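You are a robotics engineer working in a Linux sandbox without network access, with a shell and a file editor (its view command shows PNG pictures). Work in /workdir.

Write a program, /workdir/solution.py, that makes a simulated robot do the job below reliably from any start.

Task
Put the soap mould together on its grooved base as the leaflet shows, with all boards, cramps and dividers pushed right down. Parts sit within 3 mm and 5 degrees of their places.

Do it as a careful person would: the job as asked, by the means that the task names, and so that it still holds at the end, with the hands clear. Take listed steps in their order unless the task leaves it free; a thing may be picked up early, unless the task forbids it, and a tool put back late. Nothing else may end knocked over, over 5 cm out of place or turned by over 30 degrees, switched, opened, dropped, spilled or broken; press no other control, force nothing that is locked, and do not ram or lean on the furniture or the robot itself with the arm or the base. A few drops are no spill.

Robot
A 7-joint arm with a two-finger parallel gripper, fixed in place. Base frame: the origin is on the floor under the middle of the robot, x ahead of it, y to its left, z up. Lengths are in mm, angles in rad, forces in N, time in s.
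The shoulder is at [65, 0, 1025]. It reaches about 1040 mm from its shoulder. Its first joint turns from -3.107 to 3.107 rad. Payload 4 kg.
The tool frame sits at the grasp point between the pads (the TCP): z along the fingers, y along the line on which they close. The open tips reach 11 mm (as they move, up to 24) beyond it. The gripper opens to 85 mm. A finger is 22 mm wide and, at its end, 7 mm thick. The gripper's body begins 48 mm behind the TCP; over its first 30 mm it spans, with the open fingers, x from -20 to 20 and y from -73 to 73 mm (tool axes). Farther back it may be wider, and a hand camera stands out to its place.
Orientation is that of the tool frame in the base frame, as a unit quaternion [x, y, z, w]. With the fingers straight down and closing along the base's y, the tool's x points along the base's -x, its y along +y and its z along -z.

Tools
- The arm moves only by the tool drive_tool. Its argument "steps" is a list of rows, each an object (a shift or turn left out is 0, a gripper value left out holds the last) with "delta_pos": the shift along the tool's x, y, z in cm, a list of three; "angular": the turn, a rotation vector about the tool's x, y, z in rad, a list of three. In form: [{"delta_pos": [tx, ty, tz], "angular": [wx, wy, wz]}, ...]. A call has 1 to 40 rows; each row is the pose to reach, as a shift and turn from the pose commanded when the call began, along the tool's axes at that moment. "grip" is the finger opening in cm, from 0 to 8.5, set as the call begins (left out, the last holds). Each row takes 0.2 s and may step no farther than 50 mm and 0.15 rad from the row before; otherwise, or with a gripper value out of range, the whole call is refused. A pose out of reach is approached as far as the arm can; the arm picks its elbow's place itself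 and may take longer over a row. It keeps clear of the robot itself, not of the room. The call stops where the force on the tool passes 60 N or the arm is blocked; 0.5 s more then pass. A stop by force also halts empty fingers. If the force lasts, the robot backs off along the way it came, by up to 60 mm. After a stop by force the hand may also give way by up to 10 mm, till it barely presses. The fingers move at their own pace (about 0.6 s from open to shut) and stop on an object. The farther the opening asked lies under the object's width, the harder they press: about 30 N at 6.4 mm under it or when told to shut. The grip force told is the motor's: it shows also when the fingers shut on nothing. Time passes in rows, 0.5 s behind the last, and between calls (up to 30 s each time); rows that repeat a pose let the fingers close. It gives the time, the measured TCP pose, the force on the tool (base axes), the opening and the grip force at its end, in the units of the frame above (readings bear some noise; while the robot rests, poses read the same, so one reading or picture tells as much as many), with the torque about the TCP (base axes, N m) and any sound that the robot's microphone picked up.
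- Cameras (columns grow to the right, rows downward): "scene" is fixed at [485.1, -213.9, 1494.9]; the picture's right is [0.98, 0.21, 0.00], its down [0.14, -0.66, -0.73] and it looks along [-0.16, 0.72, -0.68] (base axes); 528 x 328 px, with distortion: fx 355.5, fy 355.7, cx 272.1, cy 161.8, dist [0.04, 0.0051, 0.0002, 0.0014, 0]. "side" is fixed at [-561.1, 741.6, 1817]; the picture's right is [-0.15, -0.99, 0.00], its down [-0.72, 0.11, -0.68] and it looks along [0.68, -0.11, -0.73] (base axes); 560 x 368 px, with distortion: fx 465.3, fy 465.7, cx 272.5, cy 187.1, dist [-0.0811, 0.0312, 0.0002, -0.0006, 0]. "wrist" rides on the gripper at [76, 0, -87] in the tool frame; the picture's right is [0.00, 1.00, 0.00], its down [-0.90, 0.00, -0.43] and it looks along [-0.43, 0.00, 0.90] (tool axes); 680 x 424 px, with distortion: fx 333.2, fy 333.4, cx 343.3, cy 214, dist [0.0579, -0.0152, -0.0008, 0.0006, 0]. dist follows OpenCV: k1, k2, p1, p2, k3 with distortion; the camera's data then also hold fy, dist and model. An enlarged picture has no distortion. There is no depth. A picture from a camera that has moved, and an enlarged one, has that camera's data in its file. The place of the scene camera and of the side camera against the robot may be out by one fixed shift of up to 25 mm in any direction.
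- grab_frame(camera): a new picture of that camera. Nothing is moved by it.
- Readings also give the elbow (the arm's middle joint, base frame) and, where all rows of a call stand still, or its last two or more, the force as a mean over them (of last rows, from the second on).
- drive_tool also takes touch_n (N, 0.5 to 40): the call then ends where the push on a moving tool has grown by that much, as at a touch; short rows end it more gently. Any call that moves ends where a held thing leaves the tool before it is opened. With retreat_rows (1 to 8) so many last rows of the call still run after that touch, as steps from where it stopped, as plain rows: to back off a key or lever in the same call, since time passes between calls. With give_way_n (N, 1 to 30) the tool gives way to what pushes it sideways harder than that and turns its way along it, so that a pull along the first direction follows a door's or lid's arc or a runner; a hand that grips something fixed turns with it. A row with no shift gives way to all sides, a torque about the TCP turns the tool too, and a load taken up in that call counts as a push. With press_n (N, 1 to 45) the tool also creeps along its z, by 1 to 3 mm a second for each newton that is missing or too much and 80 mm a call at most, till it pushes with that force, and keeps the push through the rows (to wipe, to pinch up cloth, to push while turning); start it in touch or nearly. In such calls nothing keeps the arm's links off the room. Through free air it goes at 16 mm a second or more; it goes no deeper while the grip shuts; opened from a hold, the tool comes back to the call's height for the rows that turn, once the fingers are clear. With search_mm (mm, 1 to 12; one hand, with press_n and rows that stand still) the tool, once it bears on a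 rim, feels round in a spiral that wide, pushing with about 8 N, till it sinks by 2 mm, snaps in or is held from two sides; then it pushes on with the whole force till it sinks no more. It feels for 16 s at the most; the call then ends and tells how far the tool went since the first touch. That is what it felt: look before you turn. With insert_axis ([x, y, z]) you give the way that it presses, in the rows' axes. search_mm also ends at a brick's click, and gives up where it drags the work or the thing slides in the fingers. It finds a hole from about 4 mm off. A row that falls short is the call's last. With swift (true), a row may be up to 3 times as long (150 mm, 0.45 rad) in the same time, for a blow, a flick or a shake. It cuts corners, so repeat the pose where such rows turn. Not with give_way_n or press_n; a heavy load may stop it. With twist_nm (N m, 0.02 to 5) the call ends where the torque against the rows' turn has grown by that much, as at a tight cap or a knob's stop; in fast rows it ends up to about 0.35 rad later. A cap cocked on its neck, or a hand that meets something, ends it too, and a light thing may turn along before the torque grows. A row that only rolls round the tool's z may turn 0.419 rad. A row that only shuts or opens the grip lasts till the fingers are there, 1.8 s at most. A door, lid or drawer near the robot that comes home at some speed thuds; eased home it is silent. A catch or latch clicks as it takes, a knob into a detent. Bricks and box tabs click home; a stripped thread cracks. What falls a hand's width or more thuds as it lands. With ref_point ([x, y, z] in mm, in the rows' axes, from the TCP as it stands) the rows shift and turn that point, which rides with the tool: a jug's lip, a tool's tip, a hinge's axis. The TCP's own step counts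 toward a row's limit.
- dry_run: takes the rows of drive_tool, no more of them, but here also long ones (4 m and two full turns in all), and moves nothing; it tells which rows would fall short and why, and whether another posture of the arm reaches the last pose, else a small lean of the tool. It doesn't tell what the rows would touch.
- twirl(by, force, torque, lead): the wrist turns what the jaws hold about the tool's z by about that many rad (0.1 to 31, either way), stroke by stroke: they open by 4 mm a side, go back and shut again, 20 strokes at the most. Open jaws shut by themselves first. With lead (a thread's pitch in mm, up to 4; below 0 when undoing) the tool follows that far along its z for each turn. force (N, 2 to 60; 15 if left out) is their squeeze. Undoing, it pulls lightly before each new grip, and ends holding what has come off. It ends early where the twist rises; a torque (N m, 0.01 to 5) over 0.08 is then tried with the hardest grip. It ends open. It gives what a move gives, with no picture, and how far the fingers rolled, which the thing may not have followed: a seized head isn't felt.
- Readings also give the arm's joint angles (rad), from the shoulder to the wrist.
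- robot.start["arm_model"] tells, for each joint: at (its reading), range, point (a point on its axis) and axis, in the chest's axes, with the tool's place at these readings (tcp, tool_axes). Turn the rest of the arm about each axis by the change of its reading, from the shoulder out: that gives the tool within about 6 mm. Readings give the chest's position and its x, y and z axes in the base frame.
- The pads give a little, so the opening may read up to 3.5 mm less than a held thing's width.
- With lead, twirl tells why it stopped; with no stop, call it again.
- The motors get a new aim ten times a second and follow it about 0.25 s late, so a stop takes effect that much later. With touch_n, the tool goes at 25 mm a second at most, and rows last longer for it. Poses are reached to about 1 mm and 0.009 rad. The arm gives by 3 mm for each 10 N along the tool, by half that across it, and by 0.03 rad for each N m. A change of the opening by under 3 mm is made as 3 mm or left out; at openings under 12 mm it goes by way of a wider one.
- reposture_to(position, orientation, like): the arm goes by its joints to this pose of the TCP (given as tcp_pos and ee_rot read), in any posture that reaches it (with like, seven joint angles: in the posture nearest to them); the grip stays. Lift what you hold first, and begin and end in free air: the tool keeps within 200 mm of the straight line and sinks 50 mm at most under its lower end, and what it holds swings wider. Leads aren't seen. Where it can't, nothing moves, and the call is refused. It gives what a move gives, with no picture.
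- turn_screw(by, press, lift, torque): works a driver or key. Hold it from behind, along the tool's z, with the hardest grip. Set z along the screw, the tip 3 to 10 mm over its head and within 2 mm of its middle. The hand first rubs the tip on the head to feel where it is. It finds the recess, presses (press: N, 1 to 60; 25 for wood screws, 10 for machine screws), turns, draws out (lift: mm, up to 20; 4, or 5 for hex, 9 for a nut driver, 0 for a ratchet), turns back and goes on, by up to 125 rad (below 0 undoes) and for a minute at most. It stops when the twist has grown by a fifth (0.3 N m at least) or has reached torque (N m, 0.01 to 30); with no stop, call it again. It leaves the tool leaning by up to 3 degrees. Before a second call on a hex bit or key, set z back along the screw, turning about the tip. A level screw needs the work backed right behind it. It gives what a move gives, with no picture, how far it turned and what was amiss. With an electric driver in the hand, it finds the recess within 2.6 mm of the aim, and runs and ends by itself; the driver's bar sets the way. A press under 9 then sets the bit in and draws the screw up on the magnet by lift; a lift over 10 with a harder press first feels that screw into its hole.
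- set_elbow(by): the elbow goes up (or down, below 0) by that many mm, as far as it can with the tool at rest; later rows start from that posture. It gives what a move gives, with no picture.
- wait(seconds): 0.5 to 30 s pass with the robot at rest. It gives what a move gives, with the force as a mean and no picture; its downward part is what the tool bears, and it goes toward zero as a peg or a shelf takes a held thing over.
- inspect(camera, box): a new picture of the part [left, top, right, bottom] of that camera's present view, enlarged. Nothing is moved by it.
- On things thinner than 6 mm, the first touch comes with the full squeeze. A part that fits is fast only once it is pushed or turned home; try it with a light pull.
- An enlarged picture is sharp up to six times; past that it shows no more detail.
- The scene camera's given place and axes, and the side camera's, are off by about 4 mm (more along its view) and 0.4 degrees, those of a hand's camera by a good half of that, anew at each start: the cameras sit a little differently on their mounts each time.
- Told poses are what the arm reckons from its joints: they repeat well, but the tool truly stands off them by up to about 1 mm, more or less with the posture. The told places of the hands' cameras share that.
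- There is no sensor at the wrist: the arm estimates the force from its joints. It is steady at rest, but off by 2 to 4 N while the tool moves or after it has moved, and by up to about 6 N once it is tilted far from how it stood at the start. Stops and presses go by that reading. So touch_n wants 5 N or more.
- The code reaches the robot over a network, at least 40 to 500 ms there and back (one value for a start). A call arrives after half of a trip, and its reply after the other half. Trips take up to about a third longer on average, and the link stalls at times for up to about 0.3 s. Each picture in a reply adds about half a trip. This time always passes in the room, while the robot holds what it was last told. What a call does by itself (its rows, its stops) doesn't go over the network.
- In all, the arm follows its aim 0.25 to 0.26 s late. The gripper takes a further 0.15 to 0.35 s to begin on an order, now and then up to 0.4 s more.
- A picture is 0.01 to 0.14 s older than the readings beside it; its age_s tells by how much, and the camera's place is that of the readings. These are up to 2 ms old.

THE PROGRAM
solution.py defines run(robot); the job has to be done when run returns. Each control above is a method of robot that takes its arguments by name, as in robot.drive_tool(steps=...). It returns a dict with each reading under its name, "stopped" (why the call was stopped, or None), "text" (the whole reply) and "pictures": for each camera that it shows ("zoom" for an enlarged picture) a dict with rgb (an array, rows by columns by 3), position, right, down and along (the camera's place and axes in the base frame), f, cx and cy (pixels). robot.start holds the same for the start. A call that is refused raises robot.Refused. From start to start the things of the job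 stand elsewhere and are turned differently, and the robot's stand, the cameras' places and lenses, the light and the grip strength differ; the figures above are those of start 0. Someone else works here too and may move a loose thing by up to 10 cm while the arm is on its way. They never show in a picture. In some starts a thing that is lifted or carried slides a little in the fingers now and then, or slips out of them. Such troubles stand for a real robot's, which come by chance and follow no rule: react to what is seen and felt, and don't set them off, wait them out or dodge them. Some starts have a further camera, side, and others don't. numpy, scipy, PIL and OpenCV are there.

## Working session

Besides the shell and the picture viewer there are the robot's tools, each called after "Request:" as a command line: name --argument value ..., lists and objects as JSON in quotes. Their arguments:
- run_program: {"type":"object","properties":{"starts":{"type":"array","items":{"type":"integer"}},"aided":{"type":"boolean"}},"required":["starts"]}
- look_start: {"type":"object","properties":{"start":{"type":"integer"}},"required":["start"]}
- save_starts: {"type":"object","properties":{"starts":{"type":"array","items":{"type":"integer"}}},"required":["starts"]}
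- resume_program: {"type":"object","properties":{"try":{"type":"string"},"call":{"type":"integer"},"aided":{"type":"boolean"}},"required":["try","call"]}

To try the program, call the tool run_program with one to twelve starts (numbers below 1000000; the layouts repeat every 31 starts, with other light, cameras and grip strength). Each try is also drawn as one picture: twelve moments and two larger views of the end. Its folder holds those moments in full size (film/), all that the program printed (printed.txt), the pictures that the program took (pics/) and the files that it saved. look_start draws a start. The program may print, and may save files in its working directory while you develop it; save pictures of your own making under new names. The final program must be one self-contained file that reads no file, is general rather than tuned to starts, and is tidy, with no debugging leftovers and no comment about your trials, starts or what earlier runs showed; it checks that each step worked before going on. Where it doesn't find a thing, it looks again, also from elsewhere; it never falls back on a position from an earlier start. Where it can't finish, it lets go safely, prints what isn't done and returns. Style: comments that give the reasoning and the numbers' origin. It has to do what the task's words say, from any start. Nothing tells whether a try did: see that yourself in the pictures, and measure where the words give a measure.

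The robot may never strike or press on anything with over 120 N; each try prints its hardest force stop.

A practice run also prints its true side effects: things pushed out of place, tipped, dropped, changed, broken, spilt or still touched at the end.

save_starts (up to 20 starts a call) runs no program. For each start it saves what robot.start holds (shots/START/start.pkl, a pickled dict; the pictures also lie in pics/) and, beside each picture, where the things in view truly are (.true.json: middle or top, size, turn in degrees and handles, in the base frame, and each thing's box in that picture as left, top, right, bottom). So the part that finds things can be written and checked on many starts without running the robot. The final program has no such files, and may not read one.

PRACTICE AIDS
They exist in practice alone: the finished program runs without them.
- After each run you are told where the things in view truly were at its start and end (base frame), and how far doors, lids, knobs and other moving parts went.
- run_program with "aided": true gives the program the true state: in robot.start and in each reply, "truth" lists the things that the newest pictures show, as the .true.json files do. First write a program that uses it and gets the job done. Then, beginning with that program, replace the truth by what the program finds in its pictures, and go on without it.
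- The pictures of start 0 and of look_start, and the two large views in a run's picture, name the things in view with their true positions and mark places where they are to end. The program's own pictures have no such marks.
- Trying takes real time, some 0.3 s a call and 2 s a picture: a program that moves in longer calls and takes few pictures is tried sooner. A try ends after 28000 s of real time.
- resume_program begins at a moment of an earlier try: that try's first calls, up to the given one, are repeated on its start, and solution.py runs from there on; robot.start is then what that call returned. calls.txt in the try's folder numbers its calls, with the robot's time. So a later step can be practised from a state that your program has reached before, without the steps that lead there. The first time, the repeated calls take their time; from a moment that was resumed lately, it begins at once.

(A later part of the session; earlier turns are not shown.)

```bash
cd /workdir && wc -l src/*.py dev/harness.py && cat src/h_job.py && cat src/g_plan.py
```

```text
   58 src/a_poses.py
  108 src/b_shapes.py
  318 src/c_fit.py
   86 src/d_find.py
  132 src/e_arm.py
  260 src/f_bench.py
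  159 src/g_plan.py
  154 src/h_job.py
   79 dev/harness.py
 1354 total
# ---------------------------------------------------------------------------------------------
# The job
# ---------------------------------------------------------------------------------------------

TRAVEL = 185.0      # the TCP over the bench: a held part's foot then clears the full mould (92 mm)
HOVER = 3.0         # a part's foot over a gate while it is lined up
STROKE = 18.0       # the longest stroke
TOUCH = 10.0        # N; well over the error in the arm's force
PUSH = 14.0         # N; the hardest push on a part


class Fitting:
    """Brings the held part down into its seat, by sight and by touch.

    The joints have 1 mm of play, and their eased edges take a part from about 1.3 mm off. A
    corner that catches turns the part between the pads before the arm feels it, so the part
    goes down in short strokes with a look after each.
    """

    def __init__(self, bench, seat, grasp):
        self.bench, self.arm, self.part, self.seat = bench, bench.arm, bench.held, seat
        self.corners = np.outer((1, -1), (seat.shape.length / 2, 0, 0))
        self.roll = grasp.roll_at(self.arm, seat.aim(bench.base, seat.gates[0] + 8))

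    def see(self):
        views = self.bench.look_at(self.part)
        self.bench.see_mould(views)
        self.bench.see_held(views)

    def aim(self, z):
        """The part's pose with its foot at height z. A cramp's legs would wedge in the notches,
        so they go over the sides 4 mm beside them."""
        aside = 4 * (self.seat.shape is CRAMP and z > self.seat.gates[1] + 8)
        return self.seat.aim(self.bench.base, z) @ shift(y=aside) @ turn(x=self.roll)

    def heights(self):
        return carry(inverse(self.bench.base.pose) @ self.part.pose, self.corners)[:, 2]

    def line_up(self, z):
        """Each move ends up to a millimetre off at the corners, so it takes turns of moving and
        looking till one falls well."""
        trim = np.zeros(6)
        for turns in range(10):
            # Rocking the part a little about its foot makes the arm's steps fall differently.
            rock = turn(x=0.006 * np.sin(2.4 * turns))
            self.arm.straight(self.bench.tool_for(self.aim(z) @ offset(trim) @ rock), pace=12)
            if turns % 5 == 0:
                self.see()
            else:
                self.bench.look()
            miss = inverse(self.aim(z)) @ self.part.pose
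            allowed = np.multiply((0.4, 0.45, 1.3), 1 + 0.12 * turns)
            if (abs(carry(miss, self.corners) - self.corners) < allowed).all():
                return
            limit = np.array(spread(1.0, 0.006))
            trim = np.clip(trim + 0.6 * difference(miss, np.eye(4)) * (1, 1, 1, 0, 1, 1), -limit, limit)

    def sink(self, z):
        """Lowers the part straight down, just as it is lined up; tells whether it got to height z.
        At the floor it goes on by 4 mm, which the arm's give turns into a push of 12 N."""
        by = self.heights().mean() - z + 4 * (z == self.seat.floor)
        self.arm.straight(shift(z=-by) @ self.arm.aim, touch=PUSH, pace=2.5)
        self.see()
        return self.heights().max() < z + (1.8 if z == self.seat.floor else 3)

    def insert(self):
        seat = self.seat
        hovers = [gate + HOVER for gate in seat.gates]
        stops = hovers + [gate - 6 for gate in seat.gates if gate > seat.floor + 9] + [seat.floor]
        z, setbacks = hovers[0], 0
        self.line_up(z)
        while z > seat.floor:
            z = max([z - STROKE] + [stop for stop in stops if stop < z])
            if not self.sink(z):
                setbacks += 1
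                if setbacks > 5:
                    raise Trouble(f"the {seat.shape.name} doesn't go down")
                # Lifting frees a corner that has caught.
                self.arm.straight(shift(z=4) @ self.arm.aim, pace=2.5)
                z = self.heights().max() + HOVER
                self.line_up(z)
            elif z in hovers:
                self.line_up(z)


class Job:
    def __init__(self, robot):
        self.arm = Arm(robot)
        self.steps = leaflet()
        self.bench = Bench(self.arm, sum(self.steps, []))

    def travel(self, goal, opening=None):
        """Goes to a pose near the work by way of the free air over it."""
        arm, z = self.arm, self.bench.level + TRAVEL
        arm.rise(z)
        arm.swing(shift(z=max(z - goal[2, 3], 0)) @ goal, opening)

    def pick(self, part, grasp):
        arm, bench = self.arm, self.bench
        tool, opening, _ = grasp.at_pick(arm, part.pose)
        self.travel(tool, opening)
        bench.see_part(part)
        arm.swing(shift(z=grasp.depth + 8) @ grasp.at_pick(arm, part.pose)[0])
        bench.see_part(part)
        if arm.straight(grasp.at_pick(arm, part.pose)[0], touch=TOUCH, pace=4):
            raise Trouble(f"the fingers met something beside the {part.shape.name}")
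        bench.see_part(part)
        # The pads square the part up crosswise, and leave it as it is within its own plane.
        planned = inverse(grasp.tool)
        within = difference(planned, inverse(arm.pose) @ part.pose) * (1, 0, 1, 0, 1, 0)
        arm.set_opening(0)
        bench.loose.remove(part)
        bench.held = part
        part.attach([bench.hand], planned @ offset(within), HELD, grasp.pivot)
        bench.see_held(bench.look_at(part))
        arm.straight(shift(z=30) @ arm.aim, pace=10)

    def put(self, seat, grasp, place):
        arm, bench, part = self.arm, self.bench, self.bench.held
        seat.place = place
        fitting = Fitting(bench, seat, grasp)
        self.travel(bench.tool_for(fitting.aim(seat.gates[0])))
        fitting.see()
        fitting.insert()
        seen = difference(bench.base.pose @ place, part.pose) * (1, 1, 0, 0, 0, 1)
        part.attach(bench.base.links, place @ offset(seen), SEATED)
        bench.held, seat.part = None, part
        bench.seated.append(part)
        arm.set_opening(part.shape.width + 2 * GAP)
        arm.rise(bench.level + TRAVEL)
        bench.see_mould(bench.look_at(bench.base))

    def assemble(self):
        self.bench.survey()
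        for step in self.steps:
            while seats := [seat for seat in step if not seat.part]:
                if not self.bench.held:
                    self.seat, part, self.grasp, self.place = choose(self.bench, seats)
                    self.pick(part, self.grasp)
                self.put(self.seat, self.grasp, self.place)

    def work(self):
        for _ in range(3):
            try:
                self.assemble()
                break
            except Trouble:
                if self.arm.opening < 1:
                    self.bench.held = None
        self.arm.rise(self.bench.level + TRAVEL + 60)


def run(robot):
    Job(robot).work()
# ---------------------------------------------------------------------------------------------
# The plan: where each part goes, and how it is held on the way
# ---------------------------------------------------------------------------------------------

RIM = GROOVE_FLOOR + SIDE.height        # the top of the sides and ends, over the base's underside


class Seat:
    """A part's place on the base, and the way down to it.

    `gates` are the heights of the part's foot, from the top down, at which it enters a joint.
    The parts in the seats `bounds` hold it lengthwise, and those in `guides` crosswise.
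    """

    def __init__(self, shape, place, gates, bounds=(), guides=()):
        self.shape, self.place, self.gates, self.floor = shape, place, gates, place[2, 3]
        self.bounds, self.guides = bounds, guides
        self.part = None

    def ways_round(self):
        return [self.place] if self.shape.one_sided else [self.place, self.place @ HALF_TURN]

    def bearing_points(self, base, neighbours):
        """The points of this seat's middle line that lie in the neighbours, as drawn and as the
        neighbours really sit within their own play."""
        drawn, real = [], []
        for other in neighbours:
            point = carry(self.place, ((inverse(self.place) @ other.place)[0, 3], 0, 0))
            drawn.append(np.r_[point[:2], RIM])
            real.append(carry(inverse(base.pose) @ other.part.pose @ inverse(other.place), drawn[-1]))
        return carry(inverse(self.place), drawn), carry(inverse(self.place), real)

    def aim(self, base, z):
        """Where the part has to be, with its foot at height z, to pass midway between all."""
        along = across = yaw = 0.0
        if self.bounds:
            drawn, real = self.bearing_points(base, self.bounds)
            along = (real - drawn)[:, 0].mean()
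        if self.guides:
            drawn, real = self.bearing_points(base, self.guides)
            across = real[:, 1].mean()
            if len(self.guides) == 2:
                yaw = (real[1, 1] - real[0, 1]) / (real[1, 0] - real[0, 0])
        return base.pose @ self.place @ shift(along, across, z - self.floor) @ turn(z=yaw)


def leaflet():
    """The leaflet's steps in their order, each a list of seats."""
    def both_ways(place):
        return place, HALF_TURN @ place

    def crosswise(x, z):
        return shift(x, 0, z) @ turn(z=np.pi / 2)

    floor, notch = BASE.height, GROOVE_FLOOR + NOTCH_FLOOR
    sides = [Seat(SIDE, place, [floor]) for place in both_ways(shift(0, -SIDE_Y, GROOVE_FLOOR))]
    ends = [Seat(END, place, [RIM], sides, sides) for place in both_ways(crosswise(END_X, floor))]
    cramps = [Seat(CRAMP, place, [RIM, RIM - CRAMP_LEG], sides, sides)
              for place in both_ways(crosswise(CRAMP_X, notch - CRAMP_LEG))]
    long = [Seat(LONG, shift(z=floor), [RIM], ends, ends)]
    shorts = [Seat(SHORT, crosswise(x, floor), [floor + LONG.height, RIM, floor + SLOT_DEPTH],
                   sides + 2 * long, long) for x in SLOT_X]
    return [sides, ends, cramps, long, shorts]


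# How far the finger tips reach under a part's top. Only their last 17 mm are slim, and a seated
# cramp stands just 12 mm over the end board, which leaves no room for a finger beside it.
DEPTHS = {SIDE: (28, 17), END: (25, 17), CRAMP: (10,), LONG: (25,), SHORT: (25,)}
PITCHES = (0, 0.15, -0.15, 0.3, -0.3, 0.45, -0.45, 0.65)     # of the hand, in the part's plane
GAP = 5.5       # between a part and each open finger


class Grasp:
    """A way to hold a shape. `tool` is the tool's pose in the shape's frame; the camera is over
    the end at `sign` times x, and the fingers stand `x` from the middle toward that end."""

    def __init__(self, shape, sign, x, pitch, depth, mount):
        self.shape, self.sign, self.x, self.pitch, self.depth = shape, sign, x, pitch, depth
        tips = shift(x, 0, shape.height - depth + PAD.length / 2 * abs(np.sin(pitch)))
        self.tool = (turn(z=np.pi * (sign < 0)) @ tips @ DOWN @ turn(y=pitch)
                     @ shift(z=-Hand(shape.width).tip))
        self.pivot = carry(self.tool, (0, 0, Hand(shape.width).tip - depth / 2))
        # To know where the part is along its length, the camera has to see an end, slot or groove
        # of it. Over the fingers, the picture spans slopes of -0.63 to 0.09.
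        edges, camera = shape.edges, self.tool @ mount
        marks = edges[(edges[:, 0, 2] == shape.height) & (edges[:, 0, 1] != edges[:, 1, 1]), 0]
        _, down, ahead = carry(inverse(camera), marks).T
        self.marks = marks[(down > -0.52 * ahead) & (down < 0)]
        self.cost = 12 * abs(pitch) + abs(x) / 6 - depth / 2

    def at_pick(self, arm, place):
        """The tool's pose, opening and lean at a part that stands there. Beyond its upright reach
        the hand leans across the part, which then tips toward it as the fingers shut."""
        tool = place @ self.tool
        hinge = place @ shift(z=self.shape.height - self.depth / 2)
        over = shift(z=self.depth + 10)
        roll = arm.lean(over @ tool, over @ hinge)[0]
        opening = self.shape.width + 2 * GAP + 45 * abs(roll)
        return hinge @ turn(x=roll) @ inverse(hinge) @ tool, opening, roll

    def roll_at(self, arm, place):
        """How far the held part has to lean for the arm to bring its foot there."""
        return arm.lean(place @ self.tool, place)[0]


def grasps(shape, mount):
    # Farther than 60 mm from its middle, a board's weight would turn it between the pads.
    places = [x for x in range(-60, 61, 5) if abs(x) < shape.length / 2 - 19]
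    every = itertools.product((1, -1), places, PITCHES, DEPTHS[shape])
    return [grasp for grasp in (Grasp(shape, *way, mount) for way in every) if len(grasp.marks)]


def obstacles(bodies, place):
    """The points of the bodies that a hand at a part in that place might touch."""
    points = np.concatenate([carry(body.pose, body.shape.outline) for body in bodies])
    x, y, z = carry(inverse(place), points).T
    return points[(abs(x) < 130) & (abs(y) < 90) & (z > 25)]


def awkwardness(arm, tool, opening, points):
    """A cost that grows as the hand comes within 6 mm of a point and as its last joint nears its stop."""
    room = clearance(Hand(opening), tool, points)
    return max(6 - room, 0) ** 2 + 10 * max(abs(arm.polar(tool)[3]) - 2.7, 0)


def choose(bench, seats):
    """The seat to fill next, with the part, grasp and way round for it. Parts are shared out
    among all the open seats, so that the last one isn't left with a part that doesn't suit it."""
    arm, shape = bench.arm, seats[0].shape
    parts = [part for part in bench.loose if part.shape is shape]
    if not parts:
        raise Trouble(f"no {shape.name} is to be seen")
    ways = grasps(shape, bench.mount.value)

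    def pick_costs(part):
        place = part.pose
        points = obstacles(bench.but(part), place)
        for grasp in ways:
            tool, opening, roll = grasp.at_pick(arm, place)
            yield grasp.cost + 60 * abs(roll) + awkwardness(arm, tool, opening, points)

    def put_costs(seat, place):
        points, over = obstacles(bench.but(), place), place @ shift(z=seat.gates[0] + 8 - seat.floor)
        for grasp in ways:
            yield (400 * abs(grasp.roll_at(arm, over))
                   + awkwardness(arm, place @ grasp.tool, shape.width + 2 * GAP, points))

    picks, best = {part: list(pick_costs(part)) for part in parts}, {}
    for seat in seats:
        puts = np.array([list(put_costs(seat, bench.base.pose @ place)) for place in seat.ways_round()])
        for part in parts:
            costs = puts + picks[part]
            i, j = np.unravel_index(costs.argmin(), costs.shape)
            best[seat, part] = costs[i, j], picks[part][j], seat, part, ways[j], seat.ways_round()[i]
    shares = [[best[pair] for pair in zip(order, parts)] for order in itertools.permutations(seats)]
    share = min(shares, key=lambda moves: sum(move[0] for move in moves))
    return min(share, key=lambda move: move[1])[2:]
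```

```bash
cd /workdir && cat src/e_arm.py src/f_bench.py
```

```text
# ---------------------------------------------------------------------------------------------
# The arm
# ---------------------------------------------------------------------------------------------

class Trouble(Exception):
    """A step didn't go as it should, so what is known of the bench can't be trusted any more."""


DOWN = turn(x=np.pi)    # the fingers down, the camera toward +x
WRIST = 309.5           # from the TCP back to the middle of the wrist, by the arm's model
REACH = 731.0           # from the shoulder to there; at 737 the elbow is straight
WIND = 3.2              # the last joint turns 3.05 rad each way, and the elbow's swing adds the rest


class Arm:
    """`pose` is where the tool is, and `aim` where it was told to be. They differ by up to half
    a millimetre and a quarter of a degree in free air, and by what the arm gives in a touch."""

    def __init__(self, robot):
        self.robot = robot
        first, second = robot.start["arm_model"]["point"][:2]
        self.shoulder = np.add(robot.start["chest position"], (first[0], first[1], second[2]))
        self._read(robot.start)

    def _read(self, reply):
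        self.aim = self.pose = pose(Rotation.from_quat(reply["ee_rot"]).as_matrix(), reply["tcp_pos"])
        self.opening, self.force = reply["grip_width"], np.array(reply["ft_force"])
        self.joints, self.elbow = reply["joint angles"], np.array(reply["elbow"])

    @property
    def hand(self):
        return Body(Hand(self.opening), [Link(self.pose)])

    @property
    def limbs(self):
        """All of the arm that may stand in a fixed camera's view."""
        out = [self.hand, Body(HAND_CAMERA, [Link(self.pose @ shift(68, 0, -140))])]
        for first, last in ((self.shoulder, self.elbow), (self.elbow, carry(self.pose, (0, 0, -WRIST)))):
            axes = Rotation.align_vectors(last - first, (0, 0, 1))[0].as_matrix()
            out.append(Body(LIMB, [Link(pose(axes, (first + last) / 2) @ shift(z=-LIMB.height / 2))]))
        return out

    def drive(self, goals, opening=None, touch=None):
        """Goes through the poses, one a row. Tells whether a touch of that many newtons ended
        the move; where no touch is expected, a stop is trouble."""
        options = {} if opening is None else {"grip": float(np.clip(opening, 0, 85)) / 10}
        if touch:
            options["touch_n"] = touch
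        steps = [difference(self.aim, goal) for goal in goals]
        rows = [{"delta_pos": (step[:3] / 10).tolist(), "angular": step[3:].tolist()} for step in steps]
        reply = self.robot.drive_tool(steps=rows, **options)
        self._read(reply)
        if not reply["stopped"]:
            self.aim = goals[-1]
        elif not touch:
            raise Trouble(f"the arm stopped ({reply['stopped']})")
        return bool(reply["stopped"])

    def set_opening(self, opening):
        # The gripper may take 0.75 s to begin, hence the rows that stand still.
        self.drive([self.aim] * 4, opening)

    def straight(self, goal, opening=None, touch=None, pace=25.0):
        """A short move in a straight line, at `pace` mm a row."""
        step = difference(self.aim, goal)
        rows = max(np.linalg.norm(step[:3]) / pace, np.linalg.norm(step[3:]) / 0.08, 1)
        count = min(int(np.ceil(rows)), 40)
        return self.drive([self.aim @ offset(step * (i + 1) / count) for i in range(count)], opening, touch)

    def polar(self, tool):
        """A pose as bearing and distance from the shoulder, height, the hand's turn against the
        bearing (about the last joint's angle) and its two tilts."""
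        x, y, _ = tool[:3, 3] - self.shoulder
        quaternion = Rotation.from_matrix((tool @ DOWN)[:3, :3]).as_quat()
        yaw = 2 * np.arctan2(quaternion[2], quaternion[3])
        tilts = difference(turn(z=yaw) @ DOWN, tool)[3:5]
        return np.r_[np.arctan2(y, x), np.hypot(x, y), tool[2, 3], wrap(yaw - np.arctan2(y, x)), tilts]

    def from_polar(self, bearing, distance, z, yaw=0.0, roll=0.0, pitch=0.0):
        return (shift(*self.shoulder[:2]) @ turn(z=bearing) @ shift(distance, 0, z)
                @ turn(z=yaw) @ DOWN @ turn(roll, pitch))

    def lean(self, tool, hinge):
        """The least turn about the x axis of `hinge` that brings the tool's pose within reach:
        its angle, and the turn as it applies to poses in the base frame."""
        angles = np.outer(np.arange(0, 1.2, 0.004), (1, -1)).ravel()
        wrist, shoulder = carry(inverse(hinge), [carry(tool, (0, 0, -WRIST)), self.shoulder])
        across = complex(*wrist[1:]) * np.exp(1j * angles) - complex(*shoulder[1:])
        within = np.hypot(abs(across), wrist[0] - shoulder[0]) <= REACH
        angle = angles[within.argmax() if within.any() else -1]
        return angle, hinge @ turn(x=angle) @ inverse(hinge)

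    def within_reach(self, tool):
        """The pose itself or, if it is too far, the same with the fingers leaning outward."""
        hinge = shift(*tool[:3, 3]) @ turn(z=self.polar(tool)[0] + np.pi / 2)
        return self.lean(tool, hinge)[1] @ tool

    def swing(self, goal, opening=None):
        """A move through free air, on an arc round the shoulder and without winding the last
        joint through its stop."""
        first, last = self.polar(self.pose), self.polar(goal)
        first[3] = self.joints[6] + wrap(first[3] - self.joints[6])
        nearest = first[3] + wrap(last[3] - first[3])
        if abs(nearest) < max(WIND, abs(first[3]) + 0.01):
            last[3] = nearest

        def path(shares):
            return [self.within_reach(self.from_polar(*first + (last - first) * s)) for s in shares]

        marks = [self.pose] + path(np.arange(1, 11) / 10)
        legs = np.array([difference(a, b) for a, b in zip(marks, marks[1:])]).reshape(-1, 2, 3)
        # A row may make 50 mm and 0.15 rad; the first and last two are shorter, for a soft ride.
        count = int(np.ceil(10 * (np.linalg.norm(legs, axis=2) / (44, 0.125)).max())) + 2
        speeds = np.minimum(3, np.minimum(np.arange(count) + 1, count - np.arange(count)))
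        goals = []
        for tool in path(np.cumsum(speeds) / speeds.sum()):
            if len(goals) == 39 or goals and np.linalg.norm(difference(self.aim, goals[-1])[3:]) > 2.9:
                self.drive(goals, opening)
                goals = []
            goals.append(tool)
        self.drive(goals + goals[-1:], opening)
        # The aim is only reckoned, so it is kept from drifting off.
        limit = np.array(spread(0.6, 0.005))
        self.aim = self.pose @ offset(np.clip(difference(self.pose, self.aim), -limit, limit))

    def rise(self, z):
        if self.pose[2, 3] < z - 5:
            self.swing(shift(z=z - self.pose[2, 3]) @ self.pose)
        if abs(self.joints[2]) > 0.8:       # the elbow has swung aside and won't come back by itself
            self._read(self.robot.set_elbow(by=150))


# ---------------------------------------------------------------------------------------------
# The bench: what stands where
# ---------------------------------------------------------------------------------------------

# Expected errors, per axis in mm and rad.
POSTURE = spread(0.5, 0.0015)                       # of a told pose of the hand
STANDING = (5, 5, 0.1, 1e-3, 1e-3, 0.03)            # of a part on the bench, in a survey
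CLOSE_UP = (1, 1, 0.02, 1e-4, 1e-4, 0.008)          # of the same, from look to look
SEATED = (0.3, 0.3, 0.1, 0.004, 0.001, 0.003)       # of a part in the mould, from look to look
HELD = (0.5, 0.4, 0.4, 0.002, 0.012, 0.004)         # of a part between the pads
SEEN = 0.5              # a part in its place has a support of 0.6 to 0.9, a wrong place under 0.45
LOOK_DOWN = 0.445       # the pitch of the hand at which its camera looks straight down


class Bench:
    def __init__(self, arm, seats):
        self.arm, self.seats = arm, seats
        pictures = arm.robot.start["pictures"]
        self.hand = Link(arm.pose)
        self.mount = Link(inverse(arm.pose) @ camera_pose(pictures["wrist"]), spread(2.5, 0.005))
        # The fixed camera is aimed at the work, which lies about a hand's length under the shoulder.
        scene = camera_pose(pictures["scene"])
        ahead = (arm.shoulder[2] - 250 - scene[2, 3]) / scene[2, 2]
        self.bearing = arm.polar(shift(*carry(scene, (0, 0, ahead))) @ DOWN)[0]
        self.top = self.scene = self.base = self.holder = self.held = None
        self.loose = []

    @property
    def seated(self):
        return [seat.part for seat in self.seats if seat.part]

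    @property
    def missing(self):
        """The shapes of the kit whose place isn't known."""
        shapes = [seat.shape for seat in self.seats if not seat.part]
        for part in self.loose + [self.held] * bool(self.held):
            shapes.remove(part.shape)
        return shapes

    @property
    def level(self):
        return self.top.value[2, 3]

    @property
    def mould(self):
        return [self.base] + self.seated

    def but(self, *bodies):
        """All known bodies but these."""
        known = self.mould + self.loose + [self.holder, self.held]
        return [body for body in known if body and body not in bodies]

    def tool_for(self, place):
        """The tool's pose that brings the held part to a place."""
        return place @ inverse(chained(self.held.links[1:])[-1])

    def look(self):
        picture = self.arm.robot.grab_frame(camera="wrist")["pictures"]["wrist"]
        # The camera's told place is finer than the reading of the tool's pose.
        self.hand.value = self.arm.pose = camera_pose(picture) @ inverse(self.mount.expected)
        return View(picture, [Link(self.arm.pose, POSTURE), self.mount], [self.arm.hand])

    def enlarge(self, whole, points, times):
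        """The part of a view round these points, enlarged by so many times at the most."""
        pixels = whole.project(points)[0]
        share = np.clip((np.ptp(pixels, axis=0) / whole.size).max(), 1 / times, 1)
        half = (whole.size * share / 2).astype(int)
        middle = np.clip((pixels.min(0) + pixels.max(0)) // 2, half, whole.size - half).astype(int)
        camera, screens = ("scene", self.arm.limbs) if whole is self.scene else ("wrist", [self.arm.hand])
        reply = self.arm.robot.inspect(camera=camera, box=np.r_[middle - half, middle + half].tolist())
        picture = reply["pictures"]["zoom"]
        aside = Link(inverse(camera_pose(whole.picture)) @ camera_pose(picture))
        return View(picture, whole.links + [aside], screens)

    # -- Surveys ------------------------------------------------------------------------------

    def tour(self, stops):
        """Views from (bearing off the work's, distance, height over the shoulder, turn, pitch)."""
        views = []
        self.arm.rise(self.arm.shoulder[2] + 20)
        for bearing, distance, height, yaw, pitch in stops:
            z = self.arm.shoulder[2] + height
            self.arm.swing(self.arm.from_polar(self.bearing + bearing, distance, z, yaw, 0, pitch),
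                           None if self.held else 85)
            views.append(self.look())
        return views

    def survey(self):
        """Finds the base and the parts. A view covers about 600 by 300 mm, so two arcs
        of them cover the arm's reach; if something is missing, more views are taken."""
        stops = [(b, 420, 50, 0, LOOK_DOWN) for b in (0.75, 0.25, -0.25, -0.75)]
        stops += [(b, 650, 50, 0, LOOK_DOWN) for b in (-0.75, -0.25, 0.25, 0.75)]
        if not self.top:
            # Views with the hand turned far both ways tell how the camera truly sits on it.
            stops += [(0.25, 600, 15, 1.3, 0.2), (-0.25, 600, 15, -1.3, 0.2)]
        more = [(b, 560, 50, 0, LOOK_DOWN) for b in (-1.1, -0.5, 0, 0.5, 1.1)]
        more += [(b, 780, 50, 0, LOOK_DOWN) for b in (1.0, 0.55)]
        views = []
        for round_ in (stops, more):
            views += self.tour(round_)
            if self.find_base(views):
                self.find_seated(views)
                self.find_parts(views)
                if not self.missing:
                    break
        if not self.base or support(views, self.base, self.seated)[0] < SEEN:
            raise Trouble("the base is not to be seen")
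        if not self.scene:
            self.top.expect(self.top.value, spread(0.7, 0.002))
            self.place_scene_camera()

    def place_scene_camera(self):
        """The fixed camera may be 30 mm off its told place; the known things tell where it is."""
        picture = self.arm.robot.grab_frame(camera="scene")["pictures"]["scene"]
        link = Link(inverse(self.top.value) @ camera_pose(picture), spread(15, 0.007))
        self.scene, bodies = View(picture, [self.top, link], self.arm.limbs), self.but()
        steps = lattice(x=(42, 1.5), y=(42, 1.5), z=(30, 10))
        link.value = link.value @ offset(search([self.scene], bodies, link, steps)[0])
        fit([self.scene], bodies, [link], reach=4)
        views = [self.enlarge(self.scene, np.concatenate([carry(body.pose, body.shape.corners) for body in some]), 6)
                 for some in (bodies, [self.base])]
        fit(views, bodies, [link], reach=2)

    def adjust(self, views, bodies, reach):
        """Fits the bodies, and with them the errors in the told poses of the views."""
        links = [body.link for body in bodies] + [view.links[0] for view in views]
        fit(views, bodies, links, self.but(self.held, *bodies), reach)

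    def calibrate(self, views, bodies, reach):
        """The same, and the bench's height and the camera's place on the hand as well. The
        finger pads, which the camera sees, tie it to the tool."""
        fingers = Link(np.eye(4), spread(0.3, 0.002))
        pads = [Body(PAD, [fingers, Link(shift(0, sign * (self.arm.opening + PAD.width) / 2,
                                               Hand(self.arm.opening).tip - PAD.height))])
                for sign in (-1, 1)]
        own = [View(view.picture, [self.mount]) for view in views[::4]]
        links = [body.link for body in bodies] + [view.links[0] for view in views]
        fit(own, pads, [self.mount], reach=3)
        fit(views + own, bodies + pads, links + [self.top, self.mount, fingers], reach=reach)

    def find_base(self, views):
        if self.base:
            self.adjust(views, [self.base], 3)
            if support(views, self.base, self.seated)[0] > SEEN:
                return True
        # The bench's height is unknown at first: the one at which the views agree is taken.
        levels = [self.level] if self.base else self.arm.shoulder[2] - np.arange(230, 340, 8)
        faces = [face for z in levels for face in top_faces(views, BASE.length, BASE.width, z + BASE.height)]
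        for _, face in sorted(faces, key=lambda face: -face[0])[:4]:
            place = face @ shift(z=-BASE.height)
            if self.base:
                if abs(wrap(heading(place) - heading(self.base.pose))) > np.pi / 2:
                    place = place @ HALF_TURN
                self.base.link.expect(inverse(self.top.value) @ place, STANDING)
                base = self.base
                self.adjust(views, [base], 4)
            else:
                self.top = Link(shift(*place[:3, 3]), (0.01, 0.01, 10, 1e-3, 1e-3, 1e-5))
                base = self.stand(BASE, place)
                self.calibrate(views, [base], 6)
            if support(views, base, self.seated)[0] > SEEN:
                self.base = base
                return True
        return False

    def stand(self, shape, place):
        return Body(shape, [self.top, Link(inverse(self.top.value) @ place, STANDING)])

    def find_seated(self, views):
        self.loose, self.holder = [], None
        for seat in self.seats:
            part = seat.part or Body(seat.shape, self.base.links)
            part.attach(self.base.links, seat.place, SEATED)
            fit(views, [part], [part.link], self.but(part, self.held), 2)
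            seat.part = part if support(views, part, self.but(part, self.held))[0] > SEEN else None

    def find_parts(self, views):
        """The long shapes come first, since a short one would also match a stretch of them."""
        for shape in sorted(set(self.missing), key=lambda shape: -shape.length):
            white = shape in DIVIDERS
            z = self.level + shape.height + RACK_FLOOR * white
            rated = []
            for score, face in top_faces(views, shape.length, shape.width, z, white, 8):
                body = self.stand(shape, face @ shift(z=-shape.height))
                fit(views, [body], [body.link], self.but(self.held), 3)
                if shape.one_sided:
                    face_grooves(views, body)
                rated.append((score, support(views, body, self.but(self.held), 1.0)[0], body))
            for score, shown, body in sorted(rated, key=lambda entry: -entry[0] * entry[1]):
                if (shape in self.missing and score > 0.15 and shown > SEEN
                        and not any(body.overlaps(other) for other in self.but(self.held))):
                    self.loose.append(body)
        self.find_holder(views)
        (self.adjust if self.scene else self.calibrate)(views, self.but(self.held), 2)

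    def find_holder(self, views):
        """The holder stands across the dividers, with each of them in one of its slots."""
        places = [body.pose @ turn(z=np.pi / 2) @ shift(x, 0, -RACK_FLOOR)
                  for body in self.loose if body.shape in DIVIDERS for x in RACK_X]
        guesses = [self.stand(HOLDER, place) for place in places[:len(RACK_X)]]
        others = self.but(self.held)
        for guess in guesses:
            fit(views, [guess], [guess.link], others, 3)
        self.holder = max(guesses, key=lambda guess: support(views, guess, others)[0], default=None)

    # -- Close looks --------------------------------------------------------------------------

    def look_at(self, body):
        """The hand's camera lies in a held part's plane, and tells best where it is crosswise. The
        fixed camera sees it from aside, with its height and pitch."""
        return [self.look(), self.enlarge(self.scene, carry(body.pose, body.shape.corners * (1.15, 1, 1)), 6)]

    def track(self, views, bodies, steps):
        """Fits bodies where they were last known; the first carries the rest. It is moved by one
        of the steps only if that matches the pictures clearly better. Tells whether it is there."""
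        first, links, others = bodies[0], [body.link for body in bodies], self.but(*bodies)
        if first is not self.held:      # the bench seems to move as the error of the told pose changes
            links.append(self.top)

        def settle():
            fit(views, bodies, links, others, 1.0)
            return (*support(views, first, self.but(first)), [link.value for link in links])

        before, expected = [link.value for link in links], first.link.expected
        shown, amount, values = settle()
        step, gain = search(views, bodies, first.link, steps, others)
        if gain > 2.5:
            first.link.expect(first.link.value @ offset(step), first.link.spread)
            for link, value in zip(links[1:], before[1:]):
                link.value = value
            moved = settle()
            if moved[0] > shown + 0.03:
                shown, amount, values = moved
                expected = values[0]
        there = shown > SEEN and amount > 3
        first.link.expected = expected
        for link, value in zip(links, values if there else before):
            link.value = value
        return there

    def see_part(self, part):
        part.link.spread = np.array(CLOSE_UP)
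        if not self.track([self.look()], [part], lattice(x=(5, 0.5), y=(4, 0.5), yaw=(0.015, 0.005))):
            raise Trouble(f"the {part.shape.name} is no longer where it was")

    def see_mould(self, views):
        self.base.link.expect(self.base.link.value, CLOSE_UP)
        for part in self.seated:        # a seated part may wander within its play, but stays down
            wandered = difference(part.link.expected, part.link.value) * (1, 1, 0, 0, 0, 1)
            part.link.expect(part.link.expected @ offset(wandered), SEATED)
        if not self.track(views, self.mould, lattice(x=(4, 0.5), y=(4, 0.5), yaw=(0.012, 0.004))):
            raise Trouble("the base is no longer where it was")

    def see_held(self, views):
        if abs(self.arm.opening - self.held.shape.width) > 3:
            raise Trouble(f"the {self.held.shape.name} is not in the fingers")
        if not self.track(views, [self.held], lattice(x=(6, 0.2), z=(4, 1), pitch=(0.1, 0.0125))):
            raise Trouble(f"the {self.held.shape.name} has shifted in the fingers")
```

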